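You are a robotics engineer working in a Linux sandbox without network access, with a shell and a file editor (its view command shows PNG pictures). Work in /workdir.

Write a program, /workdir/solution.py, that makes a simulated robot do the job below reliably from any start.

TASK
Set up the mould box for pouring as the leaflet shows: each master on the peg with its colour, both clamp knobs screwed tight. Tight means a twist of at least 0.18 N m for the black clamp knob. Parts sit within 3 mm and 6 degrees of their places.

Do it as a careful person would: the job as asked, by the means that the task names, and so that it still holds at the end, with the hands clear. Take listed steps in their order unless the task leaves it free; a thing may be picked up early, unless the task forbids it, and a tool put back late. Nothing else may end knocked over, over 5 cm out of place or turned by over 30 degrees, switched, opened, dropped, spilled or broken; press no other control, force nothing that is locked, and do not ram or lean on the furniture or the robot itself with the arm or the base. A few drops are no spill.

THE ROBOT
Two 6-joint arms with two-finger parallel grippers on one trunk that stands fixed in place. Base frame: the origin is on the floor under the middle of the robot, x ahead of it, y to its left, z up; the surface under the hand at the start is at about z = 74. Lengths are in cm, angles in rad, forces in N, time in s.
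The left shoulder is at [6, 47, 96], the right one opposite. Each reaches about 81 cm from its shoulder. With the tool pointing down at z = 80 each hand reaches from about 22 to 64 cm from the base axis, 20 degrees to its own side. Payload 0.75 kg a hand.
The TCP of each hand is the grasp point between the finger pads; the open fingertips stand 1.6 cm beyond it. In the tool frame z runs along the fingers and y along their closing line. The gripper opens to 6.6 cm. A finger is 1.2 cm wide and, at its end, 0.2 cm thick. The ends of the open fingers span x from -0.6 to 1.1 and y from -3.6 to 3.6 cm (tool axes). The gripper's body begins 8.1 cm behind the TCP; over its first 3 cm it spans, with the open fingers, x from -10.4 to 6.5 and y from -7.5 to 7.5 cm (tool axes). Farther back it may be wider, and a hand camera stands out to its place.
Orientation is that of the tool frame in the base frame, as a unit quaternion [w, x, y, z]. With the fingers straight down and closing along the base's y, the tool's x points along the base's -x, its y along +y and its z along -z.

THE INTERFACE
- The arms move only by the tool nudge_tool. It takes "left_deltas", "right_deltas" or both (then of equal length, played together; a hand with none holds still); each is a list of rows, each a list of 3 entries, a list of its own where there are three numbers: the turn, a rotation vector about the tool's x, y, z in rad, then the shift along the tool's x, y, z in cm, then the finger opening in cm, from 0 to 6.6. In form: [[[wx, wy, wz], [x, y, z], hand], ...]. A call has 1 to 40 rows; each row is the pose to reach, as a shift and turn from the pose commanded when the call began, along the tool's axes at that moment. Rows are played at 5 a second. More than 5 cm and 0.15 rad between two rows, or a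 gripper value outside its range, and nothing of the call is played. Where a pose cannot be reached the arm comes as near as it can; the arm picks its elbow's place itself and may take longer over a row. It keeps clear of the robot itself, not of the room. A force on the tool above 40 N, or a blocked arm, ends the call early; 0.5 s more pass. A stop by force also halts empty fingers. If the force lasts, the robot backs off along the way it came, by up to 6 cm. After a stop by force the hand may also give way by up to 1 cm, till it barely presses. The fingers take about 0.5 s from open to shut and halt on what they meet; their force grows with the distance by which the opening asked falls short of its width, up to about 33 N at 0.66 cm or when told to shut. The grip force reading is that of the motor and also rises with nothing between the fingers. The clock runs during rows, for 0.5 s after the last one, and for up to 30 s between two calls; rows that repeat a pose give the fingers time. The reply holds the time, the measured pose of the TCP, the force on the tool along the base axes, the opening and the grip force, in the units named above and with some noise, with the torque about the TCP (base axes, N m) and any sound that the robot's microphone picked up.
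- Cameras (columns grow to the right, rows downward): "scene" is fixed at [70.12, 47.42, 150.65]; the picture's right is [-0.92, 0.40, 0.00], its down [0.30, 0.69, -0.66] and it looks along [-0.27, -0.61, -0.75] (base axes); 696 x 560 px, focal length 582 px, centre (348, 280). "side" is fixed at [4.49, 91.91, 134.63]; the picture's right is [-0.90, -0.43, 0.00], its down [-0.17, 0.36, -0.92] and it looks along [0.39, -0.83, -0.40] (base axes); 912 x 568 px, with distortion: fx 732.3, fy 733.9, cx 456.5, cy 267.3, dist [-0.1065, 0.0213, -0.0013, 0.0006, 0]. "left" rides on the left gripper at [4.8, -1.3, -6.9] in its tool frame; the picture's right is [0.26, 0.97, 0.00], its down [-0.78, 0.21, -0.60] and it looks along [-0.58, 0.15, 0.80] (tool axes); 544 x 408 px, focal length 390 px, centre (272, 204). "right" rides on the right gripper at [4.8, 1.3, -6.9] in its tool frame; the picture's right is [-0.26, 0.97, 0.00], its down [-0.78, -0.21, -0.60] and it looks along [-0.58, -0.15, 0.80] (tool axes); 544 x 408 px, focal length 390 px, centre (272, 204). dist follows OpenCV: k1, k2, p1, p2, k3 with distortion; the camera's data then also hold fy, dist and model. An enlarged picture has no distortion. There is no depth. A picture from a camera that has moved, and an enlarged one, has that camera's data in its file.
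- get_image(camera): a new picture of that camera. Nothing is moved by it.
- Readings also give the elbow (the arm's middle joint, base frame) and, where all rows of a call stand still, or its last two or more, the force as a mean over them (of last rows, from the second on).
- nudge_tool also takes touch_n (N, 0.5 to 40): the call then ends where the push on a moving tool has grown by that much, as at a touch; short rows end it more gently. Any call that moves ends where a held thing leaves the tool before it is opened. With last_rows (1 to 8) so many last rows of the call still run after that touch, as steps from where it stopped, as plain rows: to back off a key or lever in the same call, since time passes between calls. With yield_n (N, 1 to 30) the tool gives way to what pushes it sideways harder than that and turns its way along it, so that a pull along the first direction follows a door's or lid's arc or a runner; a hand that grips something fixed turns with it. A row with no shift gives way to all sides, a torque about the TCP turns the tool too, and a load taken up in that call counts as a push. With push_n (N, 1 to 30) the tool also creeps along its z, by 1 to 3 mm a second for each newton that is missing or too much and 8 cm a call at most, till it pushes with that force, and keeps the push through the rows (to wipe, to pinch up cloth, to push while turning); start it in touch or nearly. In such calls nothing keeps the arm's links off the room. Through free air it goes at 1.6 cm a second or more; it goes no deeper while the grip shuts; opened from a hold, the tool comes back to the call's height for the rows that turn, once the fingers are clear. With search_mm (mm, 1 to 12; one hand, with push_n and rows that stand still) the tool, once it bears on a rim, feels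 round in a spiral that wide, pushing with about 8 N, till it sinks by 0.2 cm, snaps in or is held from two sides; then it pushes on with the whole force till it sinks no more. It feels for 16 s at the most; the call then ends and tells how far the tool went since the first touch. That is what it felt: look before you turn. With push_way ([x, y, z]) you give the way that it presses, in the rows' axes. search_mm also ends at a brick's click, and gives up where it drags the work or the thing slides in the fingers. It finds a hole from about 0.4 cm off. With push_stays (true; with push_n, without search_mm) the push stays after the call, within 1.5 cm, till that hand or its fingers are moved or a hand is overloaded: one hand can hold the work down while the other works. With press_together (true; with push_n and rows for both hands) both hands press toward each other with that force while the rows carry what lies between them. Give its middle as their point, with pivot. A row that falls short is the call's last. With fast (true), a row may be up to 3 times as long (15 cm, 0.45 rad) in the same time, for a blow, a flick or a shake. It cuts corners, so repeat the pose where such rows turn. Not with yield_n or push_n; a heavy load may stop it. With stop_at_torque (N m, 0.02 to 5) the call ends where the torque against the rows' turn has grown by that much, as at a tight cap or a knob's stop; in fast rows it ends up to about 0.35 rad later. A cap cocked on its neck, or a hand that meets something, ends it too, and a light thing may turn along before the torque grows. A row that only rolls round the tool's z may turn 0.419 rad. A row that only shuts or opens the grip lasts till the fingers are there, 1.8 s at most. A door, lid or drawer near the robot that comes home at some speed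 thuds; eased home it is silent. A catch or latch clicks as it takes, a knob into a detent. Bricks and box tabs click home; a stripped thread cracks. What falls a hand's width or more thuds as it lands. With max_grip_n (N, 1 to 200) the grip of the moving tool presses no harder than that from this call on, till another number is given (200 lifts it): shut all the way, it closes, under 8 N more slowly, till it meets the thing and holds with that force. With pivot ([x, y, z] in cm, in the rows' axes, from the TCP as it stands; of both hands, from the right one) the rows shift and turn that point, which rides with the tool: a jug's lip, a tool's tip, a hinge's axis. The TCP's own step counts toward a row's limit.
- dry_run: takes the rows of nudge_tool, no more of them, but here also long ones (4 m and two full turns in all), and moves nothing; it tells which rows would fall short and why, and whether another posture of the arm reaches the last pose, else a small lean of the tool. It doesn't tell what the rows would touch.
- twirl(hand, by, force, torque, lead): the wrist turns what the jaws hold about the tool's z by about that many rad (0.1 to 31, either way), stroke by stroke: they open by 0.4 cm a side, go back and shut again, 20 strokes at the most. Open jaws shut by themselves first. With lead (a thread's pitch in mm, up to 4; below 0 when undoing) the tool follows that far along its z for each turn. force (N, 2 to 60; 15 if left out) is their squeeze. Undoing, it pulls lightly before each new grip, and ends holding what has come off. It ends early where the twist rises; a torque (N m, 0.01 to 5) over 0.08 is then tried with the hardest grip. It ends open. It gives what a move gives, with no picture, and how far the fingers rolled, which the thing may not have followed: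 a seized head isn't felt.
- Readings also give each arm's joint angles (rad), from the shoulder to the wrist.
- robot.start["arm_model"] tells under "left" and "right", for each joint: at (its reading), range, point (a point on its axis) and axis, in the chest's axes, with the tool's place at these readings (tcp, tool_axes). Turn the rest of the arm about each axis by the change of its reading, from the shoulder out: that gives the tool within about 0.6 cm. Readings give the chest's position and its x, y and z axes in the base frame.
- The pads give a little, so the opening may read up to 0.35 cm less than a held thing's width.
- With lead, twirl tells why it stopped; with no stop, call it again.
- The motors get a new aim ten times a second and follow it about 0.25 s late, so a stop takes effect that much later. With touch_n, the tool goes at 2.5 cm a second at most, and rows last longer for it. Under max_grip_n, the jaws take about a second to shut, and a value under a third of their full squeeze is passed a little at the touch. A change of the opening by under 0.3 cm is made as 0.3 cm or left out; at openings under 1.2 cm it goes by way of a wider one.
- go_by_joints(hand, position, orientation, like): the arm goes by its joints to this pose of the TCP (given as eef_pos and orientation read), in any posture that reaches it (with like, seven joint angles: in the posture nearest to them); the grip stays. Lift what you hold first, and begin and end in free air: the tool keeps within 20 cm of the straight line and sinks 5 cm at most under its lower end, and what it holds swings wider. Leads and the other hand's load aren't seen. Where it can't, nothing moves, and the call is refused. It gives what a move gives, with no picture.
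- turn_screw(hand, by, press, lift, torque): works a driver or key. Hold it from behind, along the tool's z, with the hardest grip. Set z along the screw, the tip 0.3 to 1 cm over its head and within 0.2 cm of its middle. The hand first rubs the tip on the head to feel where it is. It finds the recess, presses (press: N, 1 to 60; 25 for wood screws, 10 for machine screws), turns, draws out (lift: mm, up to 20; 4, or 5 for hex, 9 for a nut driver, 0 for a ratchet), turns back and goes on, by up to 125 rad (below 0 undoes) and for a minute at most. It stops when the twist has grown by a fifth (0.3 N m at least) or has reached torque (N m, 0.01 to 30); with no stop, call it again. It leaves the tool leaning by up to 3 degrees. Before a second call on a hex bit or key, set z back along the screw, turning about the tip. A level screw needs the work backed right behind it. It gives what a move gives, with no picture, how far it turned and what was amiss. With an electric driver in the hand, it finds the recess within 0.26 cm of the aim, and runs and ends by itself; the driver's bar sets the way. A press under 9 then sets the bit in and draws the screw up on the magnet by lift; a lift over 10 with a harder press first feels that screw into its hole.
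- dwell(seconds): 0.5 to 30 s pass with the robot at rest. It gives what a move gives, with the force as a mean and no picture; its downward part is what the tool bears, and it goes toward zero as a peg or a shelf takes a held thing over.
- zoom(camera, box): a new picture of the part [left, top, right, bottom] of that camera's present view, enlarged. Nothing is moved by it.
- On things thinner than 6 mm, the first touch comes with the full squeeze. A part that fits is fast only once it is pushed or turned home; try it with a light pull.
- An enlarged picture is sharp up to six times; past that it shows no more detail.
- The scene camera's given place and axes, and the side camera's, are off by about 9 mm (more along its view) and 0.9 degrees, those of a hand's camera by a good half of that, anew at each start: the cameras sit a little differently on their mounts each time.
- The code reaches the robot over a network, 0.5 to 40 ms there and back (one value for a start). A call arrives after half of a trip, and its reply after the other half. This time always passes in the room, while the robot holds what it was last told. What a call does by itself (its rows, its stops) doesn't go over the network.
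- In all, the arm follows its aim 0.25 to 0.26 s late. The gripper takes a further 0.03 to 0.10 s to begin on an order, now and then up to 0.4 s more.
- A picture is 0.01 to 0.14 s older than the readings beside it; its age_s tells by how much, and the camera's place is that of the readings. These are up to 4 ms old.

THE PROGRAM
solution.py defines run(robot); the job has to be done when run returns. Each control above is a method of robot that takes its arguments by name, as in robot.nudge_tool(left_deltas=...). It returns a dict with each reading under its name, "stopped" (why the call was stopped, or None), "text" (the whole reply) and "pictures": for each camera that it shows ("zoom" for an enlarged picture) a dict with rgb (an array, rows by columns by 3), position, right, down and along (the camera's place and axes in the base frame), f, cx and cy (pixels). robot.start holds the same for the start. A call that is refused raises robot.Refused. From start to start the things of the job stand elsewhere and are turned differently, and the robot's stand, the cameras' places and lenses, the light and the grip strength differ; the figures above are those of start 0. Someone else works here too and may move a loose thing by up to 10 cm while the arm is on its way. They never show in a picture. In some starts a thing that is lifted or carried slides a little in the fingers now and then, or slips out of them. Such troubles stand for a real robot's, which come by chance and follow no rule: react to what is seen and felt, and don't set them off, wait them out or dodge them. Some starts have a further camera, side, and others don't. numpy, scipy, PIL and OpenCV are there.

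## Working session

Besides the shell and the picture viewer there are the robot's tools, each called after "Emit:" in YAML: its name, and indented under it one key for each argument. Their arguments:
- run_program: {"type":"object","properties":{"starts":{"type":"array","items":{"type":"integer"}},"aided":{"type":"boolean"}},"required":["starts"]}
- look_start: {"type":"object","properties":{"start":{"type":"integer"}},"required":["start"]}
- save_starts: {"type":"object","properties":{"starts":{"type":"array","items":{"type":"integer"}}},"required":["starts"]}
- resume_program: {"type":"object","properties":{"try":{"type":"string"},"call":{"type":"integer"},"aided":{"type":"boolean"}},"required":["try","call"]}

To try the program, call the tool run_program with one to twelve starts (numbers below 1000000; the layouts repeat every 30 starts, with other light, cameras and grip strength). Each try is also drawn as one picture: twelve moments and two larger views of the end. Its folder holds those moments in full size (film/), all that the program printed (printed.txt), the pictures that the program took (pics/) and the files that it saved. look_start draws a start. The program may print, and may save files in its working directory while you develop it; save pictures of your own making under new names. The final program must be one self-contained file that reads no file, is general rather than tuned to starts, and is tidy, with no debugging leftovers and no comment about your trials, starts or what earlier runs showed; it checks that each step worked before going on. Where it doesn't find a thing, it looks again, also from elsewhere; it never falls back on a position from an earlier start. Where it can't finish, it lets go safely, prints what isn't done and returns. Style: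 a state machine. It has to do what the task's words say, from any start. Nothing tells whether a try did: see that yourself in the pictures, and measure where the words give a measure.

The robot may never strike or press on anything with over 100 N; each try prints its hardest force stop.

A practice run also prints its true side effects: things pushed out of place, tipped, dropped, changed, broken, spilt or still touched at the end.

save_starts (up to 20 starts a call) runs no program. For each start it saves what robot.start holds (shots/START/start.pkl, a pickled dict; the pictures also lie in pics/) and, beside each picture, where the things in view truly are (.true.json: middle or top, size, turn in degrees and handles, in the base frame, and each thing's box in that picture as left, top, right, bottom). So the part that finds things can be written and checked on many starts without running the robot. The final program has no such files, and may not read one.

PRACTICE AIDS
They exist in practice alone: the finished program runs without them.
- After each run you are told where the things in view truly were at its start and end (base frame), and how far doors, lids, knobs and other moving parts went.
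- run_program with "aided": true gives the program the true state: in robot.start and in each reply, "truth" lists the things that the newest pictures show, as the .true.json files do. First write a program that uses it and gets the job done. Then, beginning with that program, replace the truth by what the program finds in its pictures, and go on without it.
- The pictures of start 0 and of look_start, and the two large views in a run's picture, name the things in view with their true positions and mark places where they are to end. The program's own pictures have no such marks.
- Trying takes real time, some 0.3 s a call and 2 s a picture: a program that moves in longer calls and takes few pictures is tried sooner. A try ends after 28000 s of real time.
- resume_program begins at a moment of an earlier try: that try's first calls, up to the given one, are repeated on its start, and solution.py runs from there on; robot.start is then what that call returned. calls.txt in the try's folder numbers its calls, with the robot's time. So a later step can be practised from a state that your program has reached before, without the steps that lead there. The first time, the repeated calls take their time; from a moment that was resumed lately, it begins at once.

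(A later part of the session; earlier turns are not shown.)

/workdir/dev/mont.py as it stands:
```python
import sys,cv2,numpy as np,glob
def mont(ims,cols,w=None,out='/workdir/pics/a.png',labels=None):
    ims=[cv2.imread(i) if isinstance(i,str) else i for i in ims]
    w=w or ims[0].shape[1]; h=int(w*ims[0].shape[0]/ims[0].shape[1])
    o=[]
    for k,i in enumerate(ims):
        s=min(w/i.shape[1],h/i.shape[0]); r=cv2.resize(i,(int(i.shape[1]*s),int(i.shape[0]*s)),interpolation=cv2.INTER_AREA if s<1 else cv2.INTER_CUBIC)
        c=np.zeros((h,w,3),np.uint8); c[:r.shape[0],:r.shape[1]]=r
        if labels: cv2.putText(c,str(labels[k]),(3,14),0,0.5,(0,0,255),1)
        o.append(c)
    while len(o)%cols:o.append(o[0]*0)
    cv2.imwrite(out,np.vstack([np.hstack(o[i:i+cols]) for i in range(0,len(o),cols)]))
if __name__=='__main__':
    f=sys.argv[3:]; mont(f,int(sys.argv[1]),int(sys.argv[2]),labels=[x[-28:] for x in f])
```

Emit:
run_program:
  starts: [44,45,46,47]
  aided: true

```text
start 44: the program ran to its end; ended at 749 s after 364 calls; force stops 0; side effects: none; picture: runs/030_start44/film.png
truly, at the start (base frame, cm): mould box base middle [51.9, -7.8, 78.4], turned -164.0 degrees; grey nozzle master middle [48.0, 15.8, 76.1], turned -90.0 degrees; red nose master middle [48.0, 28.2, 76.2], turned -90.0 degrees; yellow tank master middle [48.0, 22.0, 76.2], turned -90.0 degrees; long mould wall middle [66.0, 25.5, 77.0], turned -90.0 degrees; short mould wall middle [55.5, 27.5, 77.0], turned -90.0 degrees; long mould wall middle [61.0, 25.5, 77.0], turned -90.0 degrees; short mould wall middle [55.5, 17.5, 77.0], turned -90.0 degrees; green clamp cross middle [61.5, -31.8, 75.7], turned -87.0 degrees; orange pouring cup middle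 [48.3, -26.4, 76.3], turned -87.0 degrees; black clamp knob middle [48.6, -33.2, 75.2], turned -87.0 degrees; black clamp knob middle [48.9, -39.4, 75.2], turned -87.0 degrees; cream mould tray middle [56.0, 22.0, 74.7], turned -90.0 degrees; grey mould tray middle [54.6, -32.2, 74.8], turned -87.0 degrees; blue t-shirt middle [53.7, 50.8, 78.6], its own corners (two of the hem, then the upper outer ends) [[54.3, 53.5, 78.6], [44.5, 49.6, 74.1], [52.2, 53.3, 74.1], [60.3, 39.2, 74.1]], the middle of its top edge [52.7, 47.7, 74.7], 12% lying open
truly, at the end (base frame, cm): mould box base middle [28.8, -0.9, 78.4], turned 174.0 degrees; grey nozzle master middle [48.0, 15.8, 76.1], turned -90.0 degrees; red nose master middle [48.0, 28.2, 76.2], turned -90.0 degrees; yellow tank master middle [48.0, 22.0, 76.2], turned -90.0 degrees; long mould wall middle [66.0, 25.5, 77.0], turned -90.0 degrees; short mould wall middle [55.5, 27.5, 77.0], turned -90.0 degrees; long mould wall middle [61.0, 25.5, 77.0], turned -90.0 degrees; short mould wall middle [55.5, 17.5, 77.0], turned -90.0 degrees; green clamp cross middle [61.5, -31.8, 75.7], turned -87.0 degrees; orange pouring cup middle [48.3, -26.4, 76.3], turned -87.0 degrees; black clamp knob middle [48.6, -33.2, 75.2], turned -87.0 degrees; black clamp knob middle [48.9, -39.4, 75.2], turned -87.0 degrees; blue t-shirt middle [53.7, 50.8, 78.6], its own corners (two of the hem, then the upper outer ends) [[54.3, 53.5, 78.6], [44.5, 49.6, 74.1], [52.2, 53.3, 74.1], [60.3, 39.2, 74.1]], the middle of its top edge [52.7, 47.7, 74.7], 12% lying open; grey mould tray middle [54.6, -32.2, 74.8], turned -87.0 degrees; yellow duster middle [49.3, -57.6, 75.6], its own corners [[53.8, -54.3, 74.1], [60.3, -63.0, 74.1], [39.9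, -53.6, 74.5], [38.1, -50.3, 75.1]], 24% lying open; cream mould tray middle [56.0, 22.0, 74.7], turned -90.0 degrees
Setback: the grey master is not to be seen
Setback: the grey master is not to be seen
Setback: the grey master is not to be seen
Setback: the grey master is not to be seen
Setback: the grey master is not to be seen
Setback: the grey master is not to be seen
Setback: the grey master is not to be seen
Not done: grey master, yellow master, red master, long wall, long wall, short wall, short wall, cross, knob, knob, cup

start 45: the program ran to its end; ended at 423 s after 296 calls; force stops 0; side effects: none; picture: runs/030_start45/film.png
truly, at the start (base frame, cm): mould box base middle [56.5, -3.9, 78.4], turned 123.0 degrees; grey nozzle master middle [48.0, 15.8, 76.1], turned -90.0 degrees; red nose master middle [48.0, 28.2, 76.2], turned -90.0 degrees; yellow tank master middle [48.0, 22.0, 76.2], turned -90.0 degrees; long mould wall middle [66.0, 25.5, 77.0], turned -90.0 degrees; short mould wall middle [55.5, 27.5, 77.0], turned -90.0 degrees; long mould wall middle [61.0, 25.5, 77.0], turned -90.0 degrees; short mould wall middle [55.5, 17.5, 77.0], turned -90.0 degrees; green clamp cross middle [61.5, -29.4, 75.7], turned -84.0 degrees; orange pouring cup middle [48.0, -24.7, 76.3], turned -84.0 degrees; black clamp knob middle [48.6, -31.5, 75.2], turned -84.0 degrees; black clamp knob middle [49.3, -37.7, 75.2], turned -84.0 degrees; grey mould tray middle [54.5, -30.1, 74.8], turned -84.0 degrees; cream mould tray middle [56.0, 22.0, 74.7], turned -90.0 degrees
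truly, at the end (base frame, cm): mould box base middle [27.2, 0.5, 78.4], turned 6.0 degrees; grey nozzle master middle [23.8, 0.1, 77.1], turned -131.0 degrees; red nose master middle [27.2, 0.5, 77.2], turned 154.0 degrees; yellow tank master middle [30.6, 0.9, 77.2], turned 122.0 degrees; long mould wall middle [27.6, -3.3, 78.0], turned -174.0 degrees; short mould wall middle [58.3, 29.5, 75.6], turned -80.0 degrees; long mould wall middle [26.8, 4.3, 78.0], turned -174.0 degrees; short mould wall middle [33.2, 1.1, 78.0], turned -84.0 degrees; green clamp cross middle [61.5, -29.4, 75.7], turned -84.0 degrees; orange pouring cup middle [48.0, -24.7, 76.3], turned -84.0 degrees; black clamp knob middle [48.6, -31.5, 75.2], turned -84.0 degrees; black clamp knob middle [49.3, -37.7, 75.2], turned -84.0 degrees; grey mould tray middle [54.5, -30.1, 74.8], turned -84.0 degrees; blue t-shirt middle [53.7, 50.8, 78.6], its own corners (two of the hem, then the upper outer ends) [[54.3, 53.5, 78.6], [44.5, 49.6, 74.1], [52.2, 53.3, 74.1], [60.3, 39.2, 74.1]], the middle of its top edge [52.7, 47.7, 74.7], 12% lying open; yellow duster middle [49.3, -57.6, 75.6], its own corners [[53.8, -54.3, 74.1], [60.3, -63.0, 74.1], [39.9, -53.6, 74.5], [38.1, -50.3, 75.1]], 24% lying open; cream mould tray middle [56.5, 22.1, 74.7], turned -90.0 degrees
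Setback: stopped in row 9 (right hand): the held thing left the tool; the commanded pose is now the measured one
Setback: stopped in row 17 (right hand): the held thing left the tool; the commanded pose is now the measured one
Setback: stopped in row 19 (right hand): the held thing left the tool; the commanded pose is now the measured one
Not done: short wall, cross, knob, knob, cup

start 46: the program ran to its end; ended at 1017 s after 649 calls; force stops 0; side effects: none; picture: runs/030_start46/film.png
truly, at the start (base frame, cm): mould box base middle [52.5, -8.2, 78.4], turned -41.0 degrees; grey nozzle master middle [48.0, 10.8, 76.1], turned -90.0 degrees; red nose master middle [48.0, 23.2, 76.2], turned -90.0 degrees; yellow tank master middle [48.0, 17.0, 76.2], turned -90.0 degrees; long mould wall middle [66.0, 20.5, 77.0], turned -90.0 degrees; short mould wall middle [55.5, 22.5, 77.0], turned -90.0 degrees; long mould wall middle [61.0, 20.5, 77.0], turned -90.0 degrees; short mould wall middle [55.5, 12.5, 77.0], turned -90.0 degrees; green clamp cross middle [61.0, -37.3, 75.7], turned -90.0 degrees; orange pouring cup middle [48.0, -31.4, 76.3], turned -90.0 degrees; black clamp knob middle [48.0, -38.2, 75.2], turned -90.0 degrees; black clamp knob middle [48.1, -44.4, 75.2], turned -90.0 degrees; cream mould tray middle [56.0, 17.0, 74.7], turned -90.0 degrees; grey mould tray middle [54.0, -37.4, 74.8], turned -90.0 degrees
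truly, at the end (base frame, cm): mould box base middle [28.0, -0.8, 78.4], turned -29.0 degrees; grey nozzle master middle [25.0, 0.9, 77.1], turned 15.0 degrees; red nose master middle [28.0, -0.7, 77.2], turned -119.0 degrees; yellow tank master middle [31.0, -2.4, 77.2], turned -179.0 degrees; long mould wall middle [26.2, -4.1, 78.0], turned -29.0 degrees; short mould wall middle [33.3, -3.6, 78.0], turned -119.0 degrees; long mould wall middle [29.8, 2.5, 78.0], turned -29.0 degrees; short mould wall middle [22.4, 1.6, 80.8], turned -123.0 degrees; green clamp cross middle [61.0, -37.3, 75.7], turned -90.0 degrees; orange pouring cup middle [48.0, -31.4, 76.3], turned -90.0 degrees; black clamp knob middle [48.0, -38.2, 75.2], turned -90.0 degrees; black clamp knob middle [48.1, -44.4, 75.2], turned -90.0 degrees; blue t-shirt middle [53.7, 45.8, 78.6], its own corners (two of the hem, then the upper outer ends) [[54.2, 48.5, 78.6], [44.5, 44.6, 74.1], [52.1, 48.4, 74.1], [60.2, 34.3, 74.1]], the middle of its top edge [52.7, 42.7, 74.7], 12% lying open; grey mould tray middle [54.0, -37.4, 74.8], turned -90.0 degrees; cream mould tray middle [55.8, 17.1, 74.7], turned -90.0 degrees; yellow duster middle [49.3, -62.6, 75.6], its own corners [[53.8, -59.2, 74.1], [60.3, -67.9, 74.1], [39.9, -58.6, 74.5], [38.1, -55.3, 75.1]], 24% lying open
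Setback: stopped in row 10 (right hand): the held thing left the tool; the commanded pose is now the measured one
Setback: a pose is out of reach
Setback: the short wall is not to be seen in its place
Setback: the short wall is not to be seen in its place
Setback: the short wall is not to be seen
Setback: the short wall is not to be seen
Setback: the short wall is not to be seen
Setback: the short wall is not to be seen
Setback: the short wall is not to be seen
Not done: short wall, cross, knob, knob, cup

start 47: the program ran to its end; ended at 680 s after 567 calls; force stops 0; side effects: none; picture: runs/030_start47/film.png
truly, at the start (base frame, cm): mould box base middle [51.4, -5.6, 78.4], turned -79.0 degrees; grey nozzle master middle [48.0, 15.8, 76.1], turned -90.0 degrees; red nose master middle [48.0, 28.2, 76.2], turned -90.0 degrees; yellow tank master middle [48.0, 22.0, 76.2], turned -90.0 degrees; long mould wall middle [66.0, 25.5, 77.0], turned -90.0 degrees; short mould wall middle [55.5, 27.5, 77.0], turned -90.0 degrees; long mould wall middle [61.0, 25.5, 77.0], turned -90.0 degrees; short mould wall middle [55.5, 17.5, 77.0], turned -90.0 degrees; green clamp cross middle [61.1, -31.4, 75.7], turned -83.0 degrees; orange pouring cup middle [47.5, -27.1, 76.3], turned -83.0 degrees; black clamp knob middle [48.3, -33.8, 75.2], turned -83.0 degrees; black clamp knob middle [49.1, -40.0, 75.2], turned -83.0 degrees; cream mould tray middle [56.0, 22.0, 74.7], turned -90.0 degrees; grey mould tray middle [54.2, -32.3, 74.8], turned -83.0 degrees
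truly, at the end (base frame, cm): mould box base middle [28.9, -0.7, 78.4], turned -58.0 degrees; grey nozzle master middle [27.1, 2.2, 77.1], turned 152.0 degrees; red nose master middle [29.0, -0.7, 77.2], turned -164.0 degrees; yellow tank master middle [30.7, -3.5, 77.2], turned -33.0 degrees; long mould wall middle [25.7, -2.6, 78.0], turned -59.0 degrees; short mould wall middle [25.8, 4.4, 78.0], turned -148.0 degrees; long mould wall middle [32.1, 1.4, 78.0], turned 122.0 degrees; short mould wall middle [32.1, -5.8, 78.0], turned -148.0 degrees; green clamp cross middle [29.0, -0.7, 81.0], turned -59.0 degrees; orange pouring cup middle [47.7, -26.1, 76.3], turned -84.0 degrees; black clamp knob middle [32.2, -18.6, 74.8], turned -38.0 degrees; black clamp knob middle [33.4, -7.8, 82.2], turned -56.0 degrees; blue t-shirt middle [53.7, 50.8, 78.6], its own corners (two of the hem, then the upper outer ends) [[54.3, 53.5, 78.6], [44.5, 49.6, 74.1], [52.2, 53.3, 74.1], [60.3, 39.2, 74.1]], the middle of its top edge [52.7, 47.7, 74.7], 12% lying open; grey mould tray middle [54.3, -31.6, 74.8], turned -84.0 degrees; cream mould tray middle [55.5, 22.0, 74.7], turned -89.0 degrees; yellow duster middle [49.3, -57.6, 75.6], its own corners [[53.8, -54.3, 74.1], [60.3, -63.0, 74.1], [39.9, -53.6, 74.5], [38.1, -50.3, 75.1]], 24% lying open
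Not done: knob, cup
```

```bash
cd /workdir; W=150 ./l 030_start44 | grep -E "search grey|FOUND|== survey" | head -24; echo ---45; W=170 ./l 030_start45 | grep -E "==|SETB|STOP|plan|NO PLAN|FOUND short|see short|at grasp|PECK|CHECK" | awk '$1<140 || $1>340' | grep -v "== \(pick\|carry\|insert\|seat\|check\|tick\|next\)" | cut -c1-150 | head -50
```

```text
 72.7 == survey call 37 cpu 9 v10
 77.9 search grey master 0 [48.9 -33.18 74.37 0.] 0.711 45 1.0 0.987 True
 77.9 FOUND grey master [48.9 -33.18 74.37 0. -0.39 0.] true (([-0.89, 48.98, -0.02]), [2.4, 2.4, 3.5])
 77.9 FOUND cross [61.68 -31.86 75.23 0.5 0.12 93.45] true (([-0.19, 0.06, 0.08]), [19.4, 8.8, 0.8])
 77.9 FOUND knob [49.15 -39.67 74.05 0. -0.03 28.99] true (([-0.25, 0.27, 0.38]), [2.9, 2.9, 1.6])
 77.9 FOUND cup [48.46 -26.64 73.65 0.22 0.08 0.] true (([-0.17, 0.25, 0.85]), [4.2, 4.2, 3.6])
 92.6 FOUND yellow master [47.59 22.13 74.92 -0.24 0.25 0.] true (([0.4 , -0.14, -0.47]), [2.3, 2.3, 3.6])
 92.6 FOUND red master [47.72 28.49 74.61 -0.3 0.17 -0.] true (([0.27, -0.3 , -0.2]), [2.3, 2.3, 3.6])
 92.6 FOUND short wall [55.54 17.84 74.44 -1.09 -1.49 90.46] true (([0.04, -0.33, -0.03]), [6.5, 0.5, 5.2])
 98.3 FOUND long wall [65.89 25.98 74.55 -1.05 -1.44 90.44] true (([0.18, -0.47, -0.15]), [10.9, 0.5, 5.2])
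 98.3 FOUND long wall [60.84 25.93 74.54 -1.09 -1.6 90.52] true (([0.24, -0.42, -0.14]), [10.9, 0.5, 5.2])
 98.3 FOUND short wall [55.28 27.89 74.47 -0.74 -1.19 90.62] true (([0.28, -0.38, -0.07]), [6.5, 0.5, 5.2])
 110.8 FOUND knob [47.83 14.86 75.79 12.17 -126.47 -114.17] true (([0.94, -48.82, -0.51]), [2.9, 2.9, 1.6])
 116.5 == survey call 54 cpu 29 v18
 119.6 search grey master 100 [47.57 -28.74 75.78 -109.63] 0.75 16 0.426 0.993 True
 119.6 search grey master 0 [48.63 -29.11 74.42 -0.] 0.727 33 0.871 0.792 True
 131.1 search grey master 0 [48.17 -28.86 74.4 0.] 0.731 26 0.906 0.776 True
 131.1 search grey master 100 [46.65 -27.92 75.87 103.27] 0.867 15 0.573 0.714 True
 131.1 search grey master 0 [48.17 -28.84 74.41 0.] 0.692 26 0.898 0.774 True
 131.1 search grey master 100 [46.79 -27.99 75.81 104.21] 0.706 17 0.581 0.722 True
 131.1 search grey master 0 [62.68 -22.15 74.13 0.] 0.68 25 0.563 0.505 True
 131.1 search grey master 100 [61.68 -21.64 75.72 -25.58] 0.72 25 0.765 0.286 True
 139.2 search grey master 100 [57.52 -32.35 75.62 52.19] 0.765 17 0.483 0.599 True
 155.8 search grey master 100 [46.56 -26.86 75.76 97.41] 0.696 23 0.568 0.952 True
---45
 0.0 == prepare call 0 cpu 1 v1
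 6.2 == find_base call 4 cpu 2 v1
 9.6 == bring_base call 6 cpu 5 v2
 21.3 STOPPED nudge_tool stopped in row 9 (right hand): the held thing left the tool; the commanded pose is now the measured one
 21.3 SETBACK stopped in row 9 (right hand): the held thing left the tool; the commanded pose is now the measured one
 21.3 == recover call 12 cpu 6 v3
 27.7 == find_base call 16 cpu 6 v3
 30.9 == bring_base call 18 cpu 9 v4
 45.8 STOPPED nudge_tool stopped in row 17 (right hand): the held thing left the tool; the commanded pose is now the measured one
 45.8 SETBACK stopped in row 17 (right hand): the held thing left the tool; the commanded pose is now the measured one
 45.8 == recover call 24 cpu 10 v5
 52.4 == find_base call 27 cpu 10 v5
 55.6 == bring_base call 29 cpu 13 v6
 77.1 STOPPED nudge_tool stopped in row 19 (right hand): the held thing left the tool; the commanded pose is now the measured one
 77.1 SETBACK stopped in row 19 (right hand): the held thing left the tool; the commanded pose is now the measured one
 77.1 == recover call 38 cpu 14 v7
 84.0 == find_base call 41 cpu 14 v7
 87.3 == bring_base call 43 cpu 18 v8
 115.8 == bring_base call 58 cpu 22 v10
 134.1 == bring_base call 71 cpu 24 v12
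 134.1 == calibrate call 71 cpu 24 v12
 343.7 at grasp [0.16 -0.09 -0.12 -0.31 -0.51 0.04] width 0.61
 365.0 PECK long wall 0 [0. 0.] [0.09 -0.17 5.04 -0.75 0.35 0.22] -> [-0.1 0.07 3.63 0.36 0.86 0.56] [-0.4, 1.3, 1.6]
 370.1 CHECK long wall [0.05 0.07 -0.01 0.93 -0.24 -0.31] [-0.03 0.02] true [0. 0.01 0. -0. -0. -180.]
 370.1 plan short wall left tip [1.3 0. 3.] way [0. 0. -1.] lean [0. 0. 0.] 57.963
 377.8 see short wall 0.598 82 [0.47 0.13 0.04 -0.09 0.64 -0.54]
 379.2 see short wall 0.628 121 [0.11 -0.01 0.07 -0.41 -0.1 -0.05]
 383.9 at grasp [-0.01 -0.01 -0.24 0.14 0.23 -0.02] width 0.37
 397.9 PECK short wall 0 [0. 0.] [-0.15 -0.09 5.04 -0.05 0.54 0.4] -> [0.1 0.09 3.56 0.37 -0.62 0.4] [-0.3, -0.4, 0.9]
 402.0 CHECK short wall [0.1 -0.03 -0.04 -0.22 -0.35 0.09] [-0.06 -0.03] true [-0.03 0.02 0. -0. -0. -180.]
 402.0 plan short wall left tip [1.3 0. 3.] way [0. 0. -1.] lean [0. 0. 0.] 54.398
 408.8 see short wall 0.373 83 [0.06 0.88 -0.03 -0.13 -0.64 5.81]
 408.8 == mislaid call 292 cpu 74 v93
 408.8 == survey call 292 cpu 74 v93
 412.5 FOUND short wall [57.25 28.02 75.57 67.24 80.58 73.18] true (([-1.51, 1.05, 0.26]), [6.5, 0.5, 5.2])
 412.5 NO PLAN short wall [57.25 28.02 75.57 67.24 80.58 73.18]
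 412.5 == give_up call 294 cpu 78 v94
```

```bash
cd /workdir; W=170 ./l 030_start47 | awk '$1>590' | cut -c1-150 | head -40;  W=170 ./l 030_start47 | grep -E "trace|wrung|turned" | cut -c1-140 | tail -9
```

```text
 591.7 turned rod [0.29 -0.22 1.83] w 2.78 twist 0.021 roll 2.762 turned 27.94 true [0.2 61.] [28.8 -0.9 -59.]
 596.2 base 0.846 817 [0.34 -0.07 -0.36 -0.2 -0.02 1.11]
 596.2 near base 0.652 331 [-0.2 0.18 0.4 0.34 0.03 -0.05]
 611.5 turned rod [0.57 -0.21 1.93] w 2.76 twist 0.061 roll 2.733 turned 33.525 true [0.1 120.] [28.9 -0.8 -58.]
 615.7 base 0.846 813 [0.34 -0.06 -0.41 -0.35 -0.03 1.04]
 615.7 near base 0.676 319 [-0.18 0.14 0.38 0.21 -0.04 -0.05]
 631.1 turned rod [0.4 -0.13 1.88] w 2.81 twist 0.09 roll 2.73 turned 39.108 true [0. -103.] [29. -0.6 -57.]
 635.1 base 0.84 796 [0.31 0.01 -0.39 -0.1 0.11 0.69]
 635.1 near base 0.777 323 [-0.21 0.13 0.38 0.43 -0.4 -0.08]
 644.8 STOPPED nudge_tool stopped in row 13 (right hand): the torque grew by the amount asked; the commanded pose is now the measured one
 644.8 turned rod [0.31 -0.03 2.12] w 2.78 twist -0.151 roll -1.238 turned 41.108 true [0. 167.] [29. -0.6 -57.]
 644.8 == tighten call 520 cpu 80 v147
 646.4 base 0.838 793 [0.19 -0.12 -0.37 -0.44 0.42 0.02]
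 646.4 near base 0.763 613 [-0.15 0.02 0.35 0.21 -0.14 -0.33]
 653.8 trace 18 20 24 26 24 30 35 38
 654.5 wrung 0.38 rod [0.43 -0.04 2.13] w 2.73 twist -0.121 roll -0.992 turned 41.108 true [0. 155.] [29.1 -0.6 -57.]
 656.4 base 0.854 795 [0.17 -0.04 -0.35 -0.22 0.14 0.33]
 656.4 near base 0.851 518 [-0.15 0.03 0.37 0.11 -0.33 -0.37]
 660.8 trace 34 36 37 38
 661.5 wrung 0.38 rod [0.4 -0.11 2.04] w 2.78 twist -0.108 roll -0.792 turned 41.108 true [0. 153.] [29. -0.7 -58.]
 663.2 base 0.837 807 [0.1 -0.06 -0.37 -0.13 0.31 -0.05]
 663.2 near base 0.676 426 [-0.19 0.02 0.33 0.11 -0.28 -0.43]
 670.2 trace 16 28 33 38
 670.9 wrung 0.38 rod [0.08 -0.07 1.85] w 2.7 twist 0.004 roll -0.423 turned 41.108 true [0. 152.] [28.9 -0.7 -58.]
 673.0 == tick_off call 565 cpu 82 v150
 673.0 == next_step call 565 cpu 82 v150
 673.0 == pick call 565 cpu 82 v150
 673.0 NO PLAN knob [23.51 -8.97 75.74 47.14 80.56 98.3]
 673.0 == give_up call 565 cpu 82 v150
 611.5 turned rod [0.57 -0.21 1.93] w 2.76 twist 0.061 roll 2.733 turned 33.525 true [0.1 120.] [28.9 -0.8 -58.]
 631.1 turned rod [0.4 -0.13 1.88] w 2.81 twist 0.09 roll 2.73 turned 39.108 true [0. -103.] [29. -0.6 -57.]
 644.8 turned rod [0.31 -0.03 2.12] w 2.78 twist -0.151 roll -1.238 turned 41.108 true [0. 167.] [29. -0.6 -57.]
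 653.8 trace 18 20 24 26 24 30 35 38
 654.5 wrung 0.38 rod [0.43 -0.04 2.13] w 2.73 twist -0.121 roll -0.992 turned 41.108 true [0. 155.] [29.1 -0.6 -57.]
 660.8 trace 34 36 37 38
 661.5 wrung 0.38 rod [0.4 -0.11 2.04] w 2.78 twist -0.108 roll -0.792 turned 41.108 true [0. 153.] [29. -0.7 -58.]
 670.2 trace 16 28 33 38
 670.9 wrung 0.38 rod [0.08 -0.07 1.85] w 2.7 twist 0.004 roll -0.423 turned 41.108 true [0. 152.] [28.9 -0.7 -58.]
```

```bash
cd /workdir; W=170 ./l 030_start47 | grep -E "FOUND|SETB|mislaid|see knob|plan knob|at grasp.*2\.[78]|in hand 2\.[78]" | cut -c1-150; ls runs/030_start47 | grep -E "jpg" | sed -n '8,22p' | tr '\n' ' '; cat v; python3 dev/mont.py 2 700 runs/030_start47/film.png >/dev/null; ls runs/030_start47/film
```

```text
 80.6 FOUND cross [60.92 -31.53 75.22 0.25 0.15 97.43] true (([0.17, 0.13, 0.09]), [19.4, 8.8, 0.8])
 80.6 FOUND knob [48.95 -40.25 73.99 -0.05 0.01 37.41] true (([0.15, 0.25, 0.43]), [2.9, 2.9, 1.6])
 80.6 FOUND knob [48.07 -33.97 74.29 0.01 -0.09 40.66] true (([0.24, 0.17, 0.14]), [2.9, 2.9, 1.6])
 80.6 FOUND cup [47.43 -27.37 73.44 -0. 0.05 0.] true (([0.07, 0.27, 1.06]), [4.2, 4.2, 3.6])
 94.2 FOUND grey master [47.64 16.04 74.78 0.01 0.15 -0.] true (([0.35, -0.24, -0.43]), [2.4, 2.4, 3.5])
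 94.2 FOUND yellow master [47.67 22.26 74.67 -0.22 0.24 -0.] true (([0.32, -0.27, -0.22]), [2.3, 2.3, 3.6])
 94.2 FOUND red master [47.71 28.54 74.5 -0.24 0.2 -0.] true (([0.28, -0.35, -0.09]), [2.3, 2.3, 3.6])
 94.2 FOUND short wall [55.33 27.87 74.39 -0.6 -0.84 90.26] true (([0.21, -0.36, 0.01]), [6.5, 0.5, 5.2])
 94.2 FOUND short wall [55.3 17.78 74.5 -0.85 -0.98 90.21] true (([0.26, -0.27, -0.1]), [6.5, 0.5, 5.2])
 99.4 FOUND long wall [65.96 25.77 74.47 -1.3 -1.23 90.05] true (([0.11, -0.28, -0.07]), [10.9, 0.5, 5.2])
 99.4 FOUND long wall [60.92 25.77 74.45 -1.3 -1.19 90.08] true (([0.15, -0.27, -0.05]), [10.9, 0.5, 5.2])
 166.6 == mislaid call 109 cpu 31 v37
 170.5 FOUND red master [51.25 23.96 74.22 -0. 0. 0.] true (([-0.05, -0.26, 0.19]), [2.3, 2.3, 3.6])
 380.7 plan knob right tip [-0.24 -0.14 0.35] way [0. 0. -1.] lean [0. 0. 0.] 44.051
 385.9 see knob 0.731 52 [0.05 -0.07 0.01 -0.02 -0.01 -3.35]
 387.4 see knob 0.83 88 [0.07 0.14 -0.13 0.02 0.08 -0.58]
 391.0 at grasp [0.3 0. 0.04 0.19 -0.54 -0.06] width 2.78
 393.3 in hand 2.78 0.79 81 [0.02 0.04 -0.02 0.01 -0.05 0.]
 441.6 == mislaid call 405 cpu 63 v130
 453.8 FOUND knob [23.51 -8.97 75.74 47.14 80.56 98.3] true (([8.53, 2.09, 7.01]), [2.9, 2.9, 1.6])
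 453.8 plan knob right tip [-0.24 0.14 0.35] way [0. 0. -1.] lean [0. 0. 0.] 43.546
 462.8 see knob 0.902 51 [0.02 0.22 0.01 0. 0.05 -0.01]
 464.3 see knob 0.586 87 [-0.04 -0.01 0.05 0.02 0. 0.33]
 468.1 at grasp [0.1 -0.09 -0. 0.27 -0.52 0.46] width 2.78
 470.3 in hand 2.78 0.771 83 [0.04 -0.01 0.05 0.26 -0.07 -0.]
v008_base.jpg v009_base.jpg v010_survey.jpg v011_survey.jpg v012_survey.jpg v013_survey.jpg v014_survey.jpg v015_grey_master.jpg v016_grey_master.jpg v017_held.jpg v018_base.jpg v019_base.jpg v020_far.jpg v021_near.jpg v022_base.jpg #!/bin/bash
# v RUN cols width numbers...
cd /workdir; rm -f pics/a.png; r=$1; c=$2; w=$3; shift 3; f=""
for n in "$@"; do f="$f $(ls runs/$r*/v$(printf %03d $((10#$n)))*.jpg)"; done
python3 dev/mont.py $c $w $f
00_0s.png
01_63s.png
02_147s.png
03_207s.png
04_283s.png
05_431s.png
06_515s.png
07_574s.png
08_611s.png
09_645s.png
10_671s.png
11_680s.png
```

View /workdir/runs/030_start47/film.png

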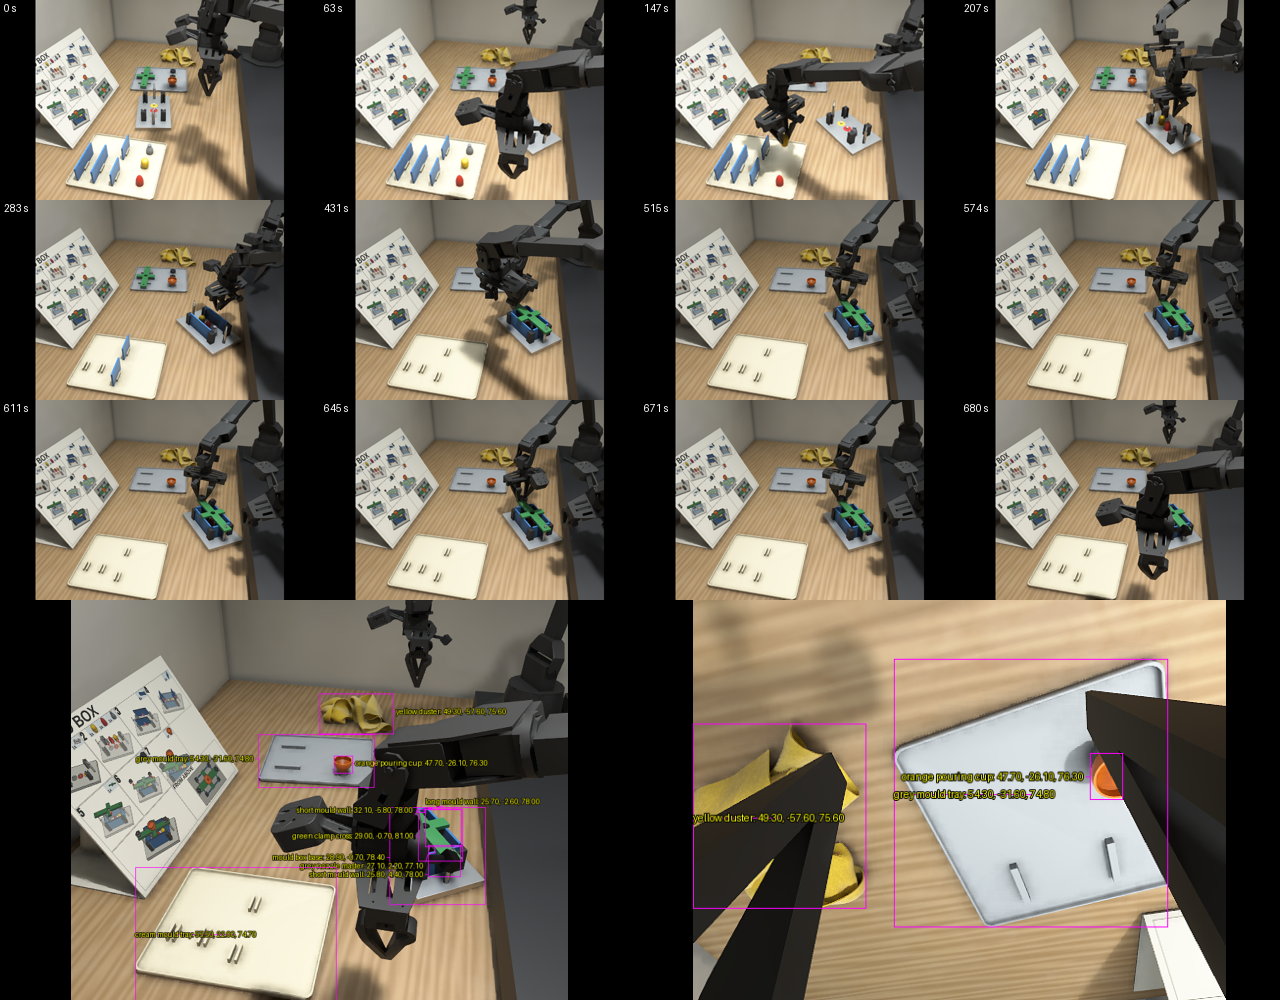

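```bash
cd /workdir; W=150 ./l 030_start47 393 454 "near base\|  search\| search" | grep -v " base 0\." | head -40; echo; W=150 ./l 030_start46 | grep -v " search\| base 0\.\|near base" | awk '$1>330 && $1<470' | tail -48
```

```text
 393.3 in hand 2.78 0.79 81 [0.02 0.04 -0.02 0.01 -0.05 0.]
 393.3 == carry call 348 cpu 59 v119
 393.3 seat [8.45 0. 6. 0. 0. 75.] 0.0
 398.6 == insert call 352 cpu 59 v120
 398.6 slid? 0.514 0.491 [0.08 0.07 -0.16 -2.58 1.6 -0.03]
 398.6 measure knob 0.514 107 [-0.01 -0. -0.01 -0.03 -0.02 0.]
 401.8 trim 2 [0.19 -0.27 0. 0.]
 403.1 PECK knob 0 [0. 0.] [0.18 0.13 2.25 -0.01 -0.55 0.04] -> [0.45 0.5 1.65 0.22 -0.65 0.36] [2.0, 4.2, 12.9]
 403.1 slid? 0.327 0.392 [-0.04 0.07 -0.08 -0.97 0.59 0.01]
 403.1 measure knob 0.327 107 [0.07 -0.05 -0.31 0.02 0. -0.]
 409.6 trim 7 [0.26 -0.34 0. 0.]
 410.9 again [0.3 -0.03 1.21 0.86 0.79 -0.63] [2.8, 3.9, 7.0]
 411.8 PECK knob 1 [-0. 0.] [0.12 0.11 2.02 0.98 0.56 -0.32] -> [0.3 -0.03 1.2 1.08 0.91 -0.58] [-1.8, -3.0, 12.2]
 418.9 trim 8 [0.05 -0.25 0. 0.]
 420.2 again [0.06 -0.2 1.21 0.42 0.21 -0.05] [-1.3, -2.0, 6.8]
 421.1 PECK knob 2 [0.01 -0.07] [0.12 0.02 1.9 0.55 -0.36 -0.05] -> [0.07 -0.2 1.2 0.53 0.21 -0.15] [-1.0, -3.3, 7.4]
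 428.4 trim 8 [0.27 -0.44 0. 0.]
 429.7 PECK knob 3 [0.06 0.08] [0.18 0.2 2.03 0.2 -0.25 0.46] -> [0.07 0.25 1.29 0.07 0.2 0.61] [1.6, 2.5, 4.8]
 429.7 slid? 0.156 0.42 [-0.13 0.12 -0.45 -5.55 3.31 0.02]
 429.7 measure knob 0.42 100 [-0.11 0.07 -0.63 -5.55 3.32 0.02]
 429.7 SEEN [0.54 0.61 0.88 -3.53 5.7 2.41] depth [0.52 0.52] true [0.61 0.9 -0.4 -0. -0. -93.]
 429.7 == seat_part call 396 cpu 62 v129
 429.7 home [0.54 0.61 0.88 -3.53 5.7 2.41] [1.6, 2.5, 4.8]
 429.7 == screw call 396 cpu 62 v129
 441.6 == mislaid call 405 cpu 63 v130
 441.6 == survey call 405 cpu 63 v130
 453.8 FOUND knob [23.51 -8.97 75.74 47.14 80.56 98.3] true (([8.53, 2.09, 7.01]), [2.9, 2.9, 1.6])
 453.8 == next_step call 409 cpu 68 v131
 453.8 == pick call 409 cpu 68 v131
 453.8 plan knob right tip [-0.24 0.14 0.35] way [0. 0. -1.] lean [0. 0. 0.] 43.546

 396.5 in hand 0.38 0.742 62 [-0.04 0.17 0.22 0.23 0.51 -0.4]
 396.5 == carry call 278 cpu 72 v79
 396.5 seat [0. -3.83 0. 0. 0. 180.] 0.0
 404.8 == insert call 283 cpu 72 v80
 404.8 measure long wall 0.775 178 [-0.2 0.13 0.23 0.05 0.52 -0.06]
 407.1 trim 1 [-0.5 -0.03 0. -0.11]
 408.4 PECK long wall 0 [0. 0.] [-0.06 0.11 5.01 0.39 0.21 0.1] -> [0.06 -0.05 3.77 -0.28 -0.07 0.12] [1.5, -1.6, 2.8]
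 408.4 measure long wall 0.871 201 [0. -0. 0.02 0.12 0.13 -0.44]
 408.4 SEEN [0.06 -0.06 3.72 -0.53 -0.13 -0.2] depth [0.73 0.71] true [-0.03 -0.07 3.6 -0. -0. -180.]
 408.4 == seat_part call 291 cpu 74 v86
 411.0 home [0.04 0.03 0.18 -0.32 0.09 0.14] [0.9, -2.0, 2.1]
 413.3 == check call 294 cpu 74 v86
 413.3 measure long wall 0.711 194 [0.02 0.09 0.04 0.62 -0.15 0.61]
 413.3 CHECK long wall [0.04 -0.05 0.04 -0.89 -0.06 0.56] [0.03 0.05] true [-0.03 -0.07 0. -0. -0. -179.]
 413.3 == tick_off call 297 cpu 74 v89
 413.3 == next_step call 297 cpu 74 v89
 413.3 == pick call 297 cpu 74 v89
 413.3 plan short wall left tip [1.3 0. 3.] way [0. 0. -1.] lean [0. 0. 0.] 54.612
 421.7 see short wall 0.709 79 [-0.29 -0.03 0.24 0. -0.37 -0.23]
 422.9 see short wall 0.762 126 [-0.06 0.08 0.15 -0.16 0.25 0.07]
 425.9 at grasp [0.18 0.1 0.02 0.04 -0.44 -0.24] width 0.38
 428.1 in hand 0.38 0.979 48 [0. -0.07 -0.07 -0.06 -0.52 -0.16]
 428.1 == carry call 308 cpu 78 v92
 428.1 seat [6.04 0. 0. 0. 0. 90.] 1.5
 433.7 == insert call 312 cpu 78 v93
 433.7 measure short wall 0.768 112 [0.03 -0.07 0.12 -0.13 -0.84 0.61]
 435.8 trim 1 [0.12 0.29 0. 0.]
 437.1 PECK short wall 0 [0. 0.] [-0.03 -0.05 4.55 -0.05 -0.06 -0.] -> [0.12 0.11 3.24 0.7 -0.62 0.3] [-0.6, 1.9, 2.3]
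 437.1 slid? 0.725 0.721 [-0. -0.01 -0.01 -0.05 0.04 -0.02]
 437.1 measure short wall 0.725 69 [0.01 -0.01 -0.2 -0.3 -0.21 -0.12]
 437.1 SEEN [0.1 0.06 3.07 0.27 -0.45 0.1] depth [1.39 1.35] true [0.12 0.05 3.1 -0. -0. -180.]
 437.1 == seat_part call 320 cpu 79 v99
 439.0 home [-0.01 0.03 1.21 0.02 0.03 0.29] [0.4, -1.3, 2.1]
 441.5 == check call 323 cpu 79 v99
 441.5 measure short wall 0.806 93 [0.06 -0.01 -0.02 -0.97 0.36 0.01]
 441.5 CHECK short wall [-0. -0.03 0.06 -0.22 1.09 0.17] [0.11 -0.] true [0.17 -0.04 0. -0. -0. -180.]
 441.5 == tick_off call 326 cpu 80 v102
 441.5 == next_step call 326 cpu 80 v102
 441.5 == pick call 326 cpu 80 v102
 441.5 plan short wall left tip [1.3 0. 3.] way [-0.21 0. -0.98] lean [0. 0. 0.] 56.303
 452.0 see short wall 0.932 74 [-0.49 0.04 -0.02 -0.06 5.16 0.13]
 453.5 see short wall 0.98 98 [0.19 0.08 -0.05 0.13 -3. -0.37]
 456.9 at grasp [-0.01 0.06 -0.06 0.23 0.12 0.18] width 0.38
 459.2 in hand 0.38 0.859 71 [-0.04 -0. 0.05 0.01 -0.22 0.35]
 459.2 == carry call 337 cpu 82 v105
 459.2 seat [-6.04 0. 0. 0. 0. 90.] 1.0
 466.9 == insert call 342 cpu 83 v106
 466.9 measure short wall 0.768 138 [0.13 0.31 0.4 0.18 0.61 0.33]
```

```bash
cd /workdir; W=150 ./l 030_start46 | grep -v " search\| base 0\.\|near base" | awk '$1>466 && $1<560' | head -32; ./v 030_start47 3 520 121 122 124 125 127 128
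```

```text
 466.9 == insert call 342 cpu 83 v106
 466.9 measure short wall 0.768 138 [0.13 0.31 0.4 0.18 0.61 0.33]
 475.8 trim 10 [0.16 0.03 0. 0.33]
 477.1 again [0.25 -0.19 3.92 0.04 0.07 -0.9] [-1.7, 6.1, 7.2]
 478.1 PECK short wall 0 [0. 0.] [-0.15 -0.18 5.15 -0.78 0.56 -0.45] -> [0.35 -0.17 3.6 0.32 -0.1 -0.98] [-0.8, 6.0, 8.6]
 478.1 measure short wall 0.75 124 [0.11 0.13 0.56 -2.68 2.28 -2.49]
 478.1 SEEN [0.52 -0.19 4.11 1.05 3.3 -3.58] depth [0.15 0.51] true [-0.25 -0.24 3.3 0. 0. 179.]
 481.4 trim 2 [0.11 0.51 0. 0.]
 482.9 again [-0.03 -0.05 4.17 -0.19 -0.07 -0.55] [-1.2, 4.7, 10.3]
 483.8 PECK short wall 1 [-0. 0.] [-0.11 -0.16 4.93 -0.48 0.27 -0.] -> [0.05 -0.02 3.9 0.08 -0.22 -0.82] [-0.9, 7.4, 8.7]
 483.8 slid? 0.631 0.724 [-0.25 -0.28 -0.44 -6.34 2.93 2.04]
 483.8 measure short wall 0.631 130 [0.13 0.08 0.44 -2.22 1.7 -1.96]
 483.8 SEEN [0.18 -0.09 4.36 0.53 2.56 -2.79] depth [-0.05 0.22] true [-0.88 -0.13 3.1 -0. -0. -178.]
 487.6 trim 3 [0.31 0.48 0. 0.03]
 488.9 again [0.15 0.08 4.03 0.42 -0.59 -0.28] [-1.1, 4.5, 7.2]
 489.8 PECK short wall 2 [0. -0.] [-0.11 -0.12 4.81 -0.48 0.14 -0.04] -> [0.23 0.11 3.81 0.57 -0.8 -0.27] [-2.0, 3.6, 8.5]
 489.8 slid? 0.605 0.648 [-0.17 -0.3 -0.08 -4.37 2.24 0.57]
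 489.8 measure short wall 0.605 119 [-0.03 -0.16 0.54 -1.47 -0.21 0.76]
 489.8 SEEN [0.08 0.04 4.34 -0.26 0.46 0.52] depth [0.07 0.12] true [-0.84 0.01 2.5 -0. -0. -176.]
 504.4 trim 13 [-0.01 0.01 0. 0.12]
 505.7 PECK short wall 3 [0.03 0.03] [-0.23 -0.32 6.4 0.16 -1.04 -0.3] -> [0.17 0.04 4.35 1.81 -2.56 -0.43] [-2.1, 5.0, 7.9]
 505.7 slid? 0.636 0.672 [-0.28 -0.47 -0.17 -6.6 3.57 0.99]
 505.7 measure short wall 0.636 121 [0.02 -0.05 0.25 -1.27 0.21 -0.09]
 505.7 SEEN [0.17 -0.01 4.6 1.38 -1.34 -0.44] depth [-0.09 -0.23] true [-0.84 0.01 2.5 -0. -0. -176.]
 510.5 trim 4 [-0.19 -0.07 0. -0.14]
 511.9 again [0.12 -0.13 4.23 0.88 -0.86 0.2] [0.4, 4.3, 8.9]
 512.8 PECK short wall 4 [-0. -0.] [-0.14 -0.19 5.29 -0.08 0.02 0.2] -> [0.27 0.02 3.8 1.32 -1.22 -0.11] [-1.2, 2.1, 5.9]
 512.8 slid? 0.459 0.571 [-0.17 -0.33 -0.03 -2.16 1.71 0.13]
 512.8 measure short wall 0.459 109 [-0. -0.01 0.15 -0.61 0.51 -0.53]
 512.8 SEEN [0.2 0.01 3.99 1.51 -0.42 -0.73] depth [0.47 0.43] true [-0.6 -0.02 1.8 -0. -0. -177.]
 518.7 trim 3 [-0.08 0.36 0. -0.05]
 520.0 again [0.18 0.07 3.99 0.45 -0.59 -0.08] [-1.6, 3.3, 7.6]
```

View /workdir/pics/a.png

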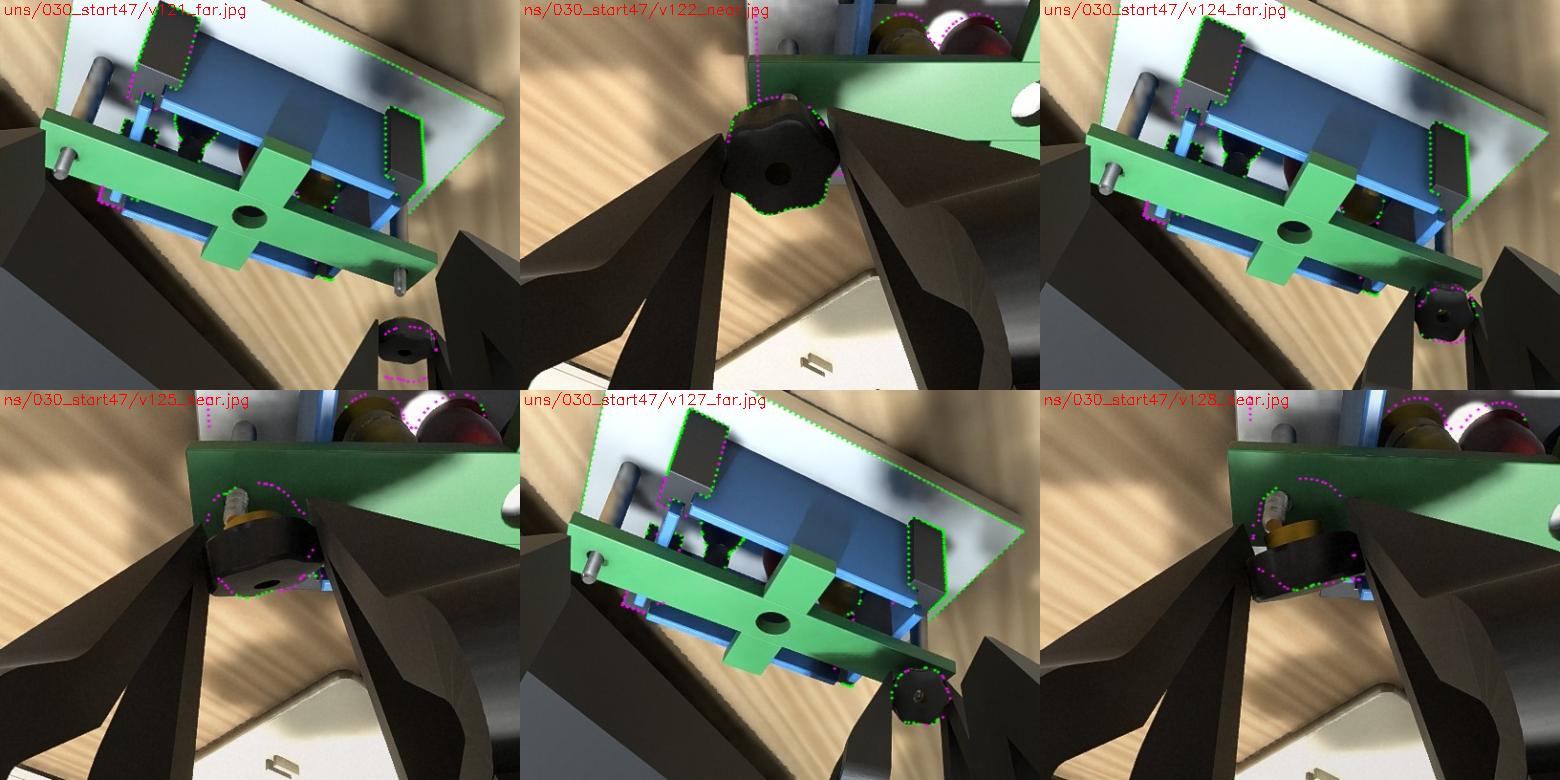

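```bash
cd /workdir; W=150 ./l 030_start45 | grep -E "plan|see .*wall|at grasp|in hand|== pick|mislaid|FOUND.*wall" | awk '$1>170' | tail -28;  ls runs/030_start45 | grep -E "wall|held" | grep jpg | tr '\n' ' '
```

```text
 257.1 == pick call 154 cpu 51 v43
 257.1 plan red master left tip [0. 0. 0.6] way [0. 0. -1.] lean [0. 0. 0.] 47.764
 271.6 at grasp [0.1 -0.02 -0.09 0.18 -0.09 -0.09] width 2.21
 273.9 in hand 2.21 0.869 61 [-0.12 0.07 0.26 0.19 0.09 0.]
 295.1 == pick call 185 cpu 59 v53
 295.1 plan long wall left tip [0. 0. 3.] way [-0.21 0. -0.98] lean [0. 0. 0.] 58.358
 307.3 see long wall 0.917 121 [0.15 -0.2 0.19 0.07 1.44 0.06]
 308.6 see long wall 0.601 173 [-0.06 0.17 -0.1 -0.1 0.04 -0.16]
 312.2 at grasp [0.02 0.01 -0.19 0.1 -0.11 0.17] width 0.37
 314.5 in hand 0.37 0.878 74 [-0.07 0. -0.02 0.03 0.14 0.08]
 331.3 == pick call 214 cpu 63 v66
 331.3 plan long wall left tip [0. 0. 3.] way [-0.21 0. -0.98] lean [-16. -0. 0.] 58.3
 337.1 see long wall 0.893 121 [0.08 0.02 0.12 -0.11 -1.18 0.14]
 338.4 see long wall 0.85 153 [0.08 -0.12 -0.02 -0.04 0.33 0.1]
 343.7 at grasp [0.16 -0.09 -0.12 -0.31 -0.51 0.04] width 0.61
 346.7 in hand 0.37 0.986 74 [0.04 0.08 -0. 0.1 0.01 -0.21]
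 370.1 == pick call 256 cpu 66 v79
 370.1 plan short wall left tip [1.3 0. 3.] way [0. 0. -1.] lean [0. 0. 0.] 57.963
 377.8 see short wall 0.598 82 [0.47 0.13 0.04 -0.09 0.64 -0.54]
 379.2 see short wall 0.628 121 [0.11 -0.01 0.07 -0.41 -0.1 -0.05]
 383.9 at grasp [-0.01 -0.01 -0.24 0.14 0.23 -0.02] width 0.37
 386.2 in hand 0.37 1.0 49 [-0. -0.04 0.04 0.02 0.06 -0.31]
 402.0 == pick call 290 cpu 71 v92
 402.0 plan short wall left tip [1.3 0. 3.] way [0. 0. -1.] lean [0. 0. 0.] 54.398
 408.8 see short wall 0.373 83 [0.06 0.88 -0.03 -0.13 -0.64 5.81]
 408.8 == mislaid call 292 cpu 74 v93
 412.5 FOUND short wall [57.25 28.02 75.57 67.24 80.58 73.18] true (([-1.51, 1.05, 0.26]), [6.5, 0.5, 5.2])
 412.5 == pick call 294 cpu 78 v94
v025_held.jpg v035_held.jpg v045_held.jpg v053_long_wall.jpg v054_long_wall.jpg v055_held.jpg v066_long_wall.jpg v067_long_wall.jpg v068_held.jpg v079_short_wall.jpg v080_short_wall.jpg v081_held.jpg v092_short_wall.jpg 
```

```bash
cd /workdir; ./v 030_start45 3 500 53 66 67 68 79 92
```

```text
(no output)
```

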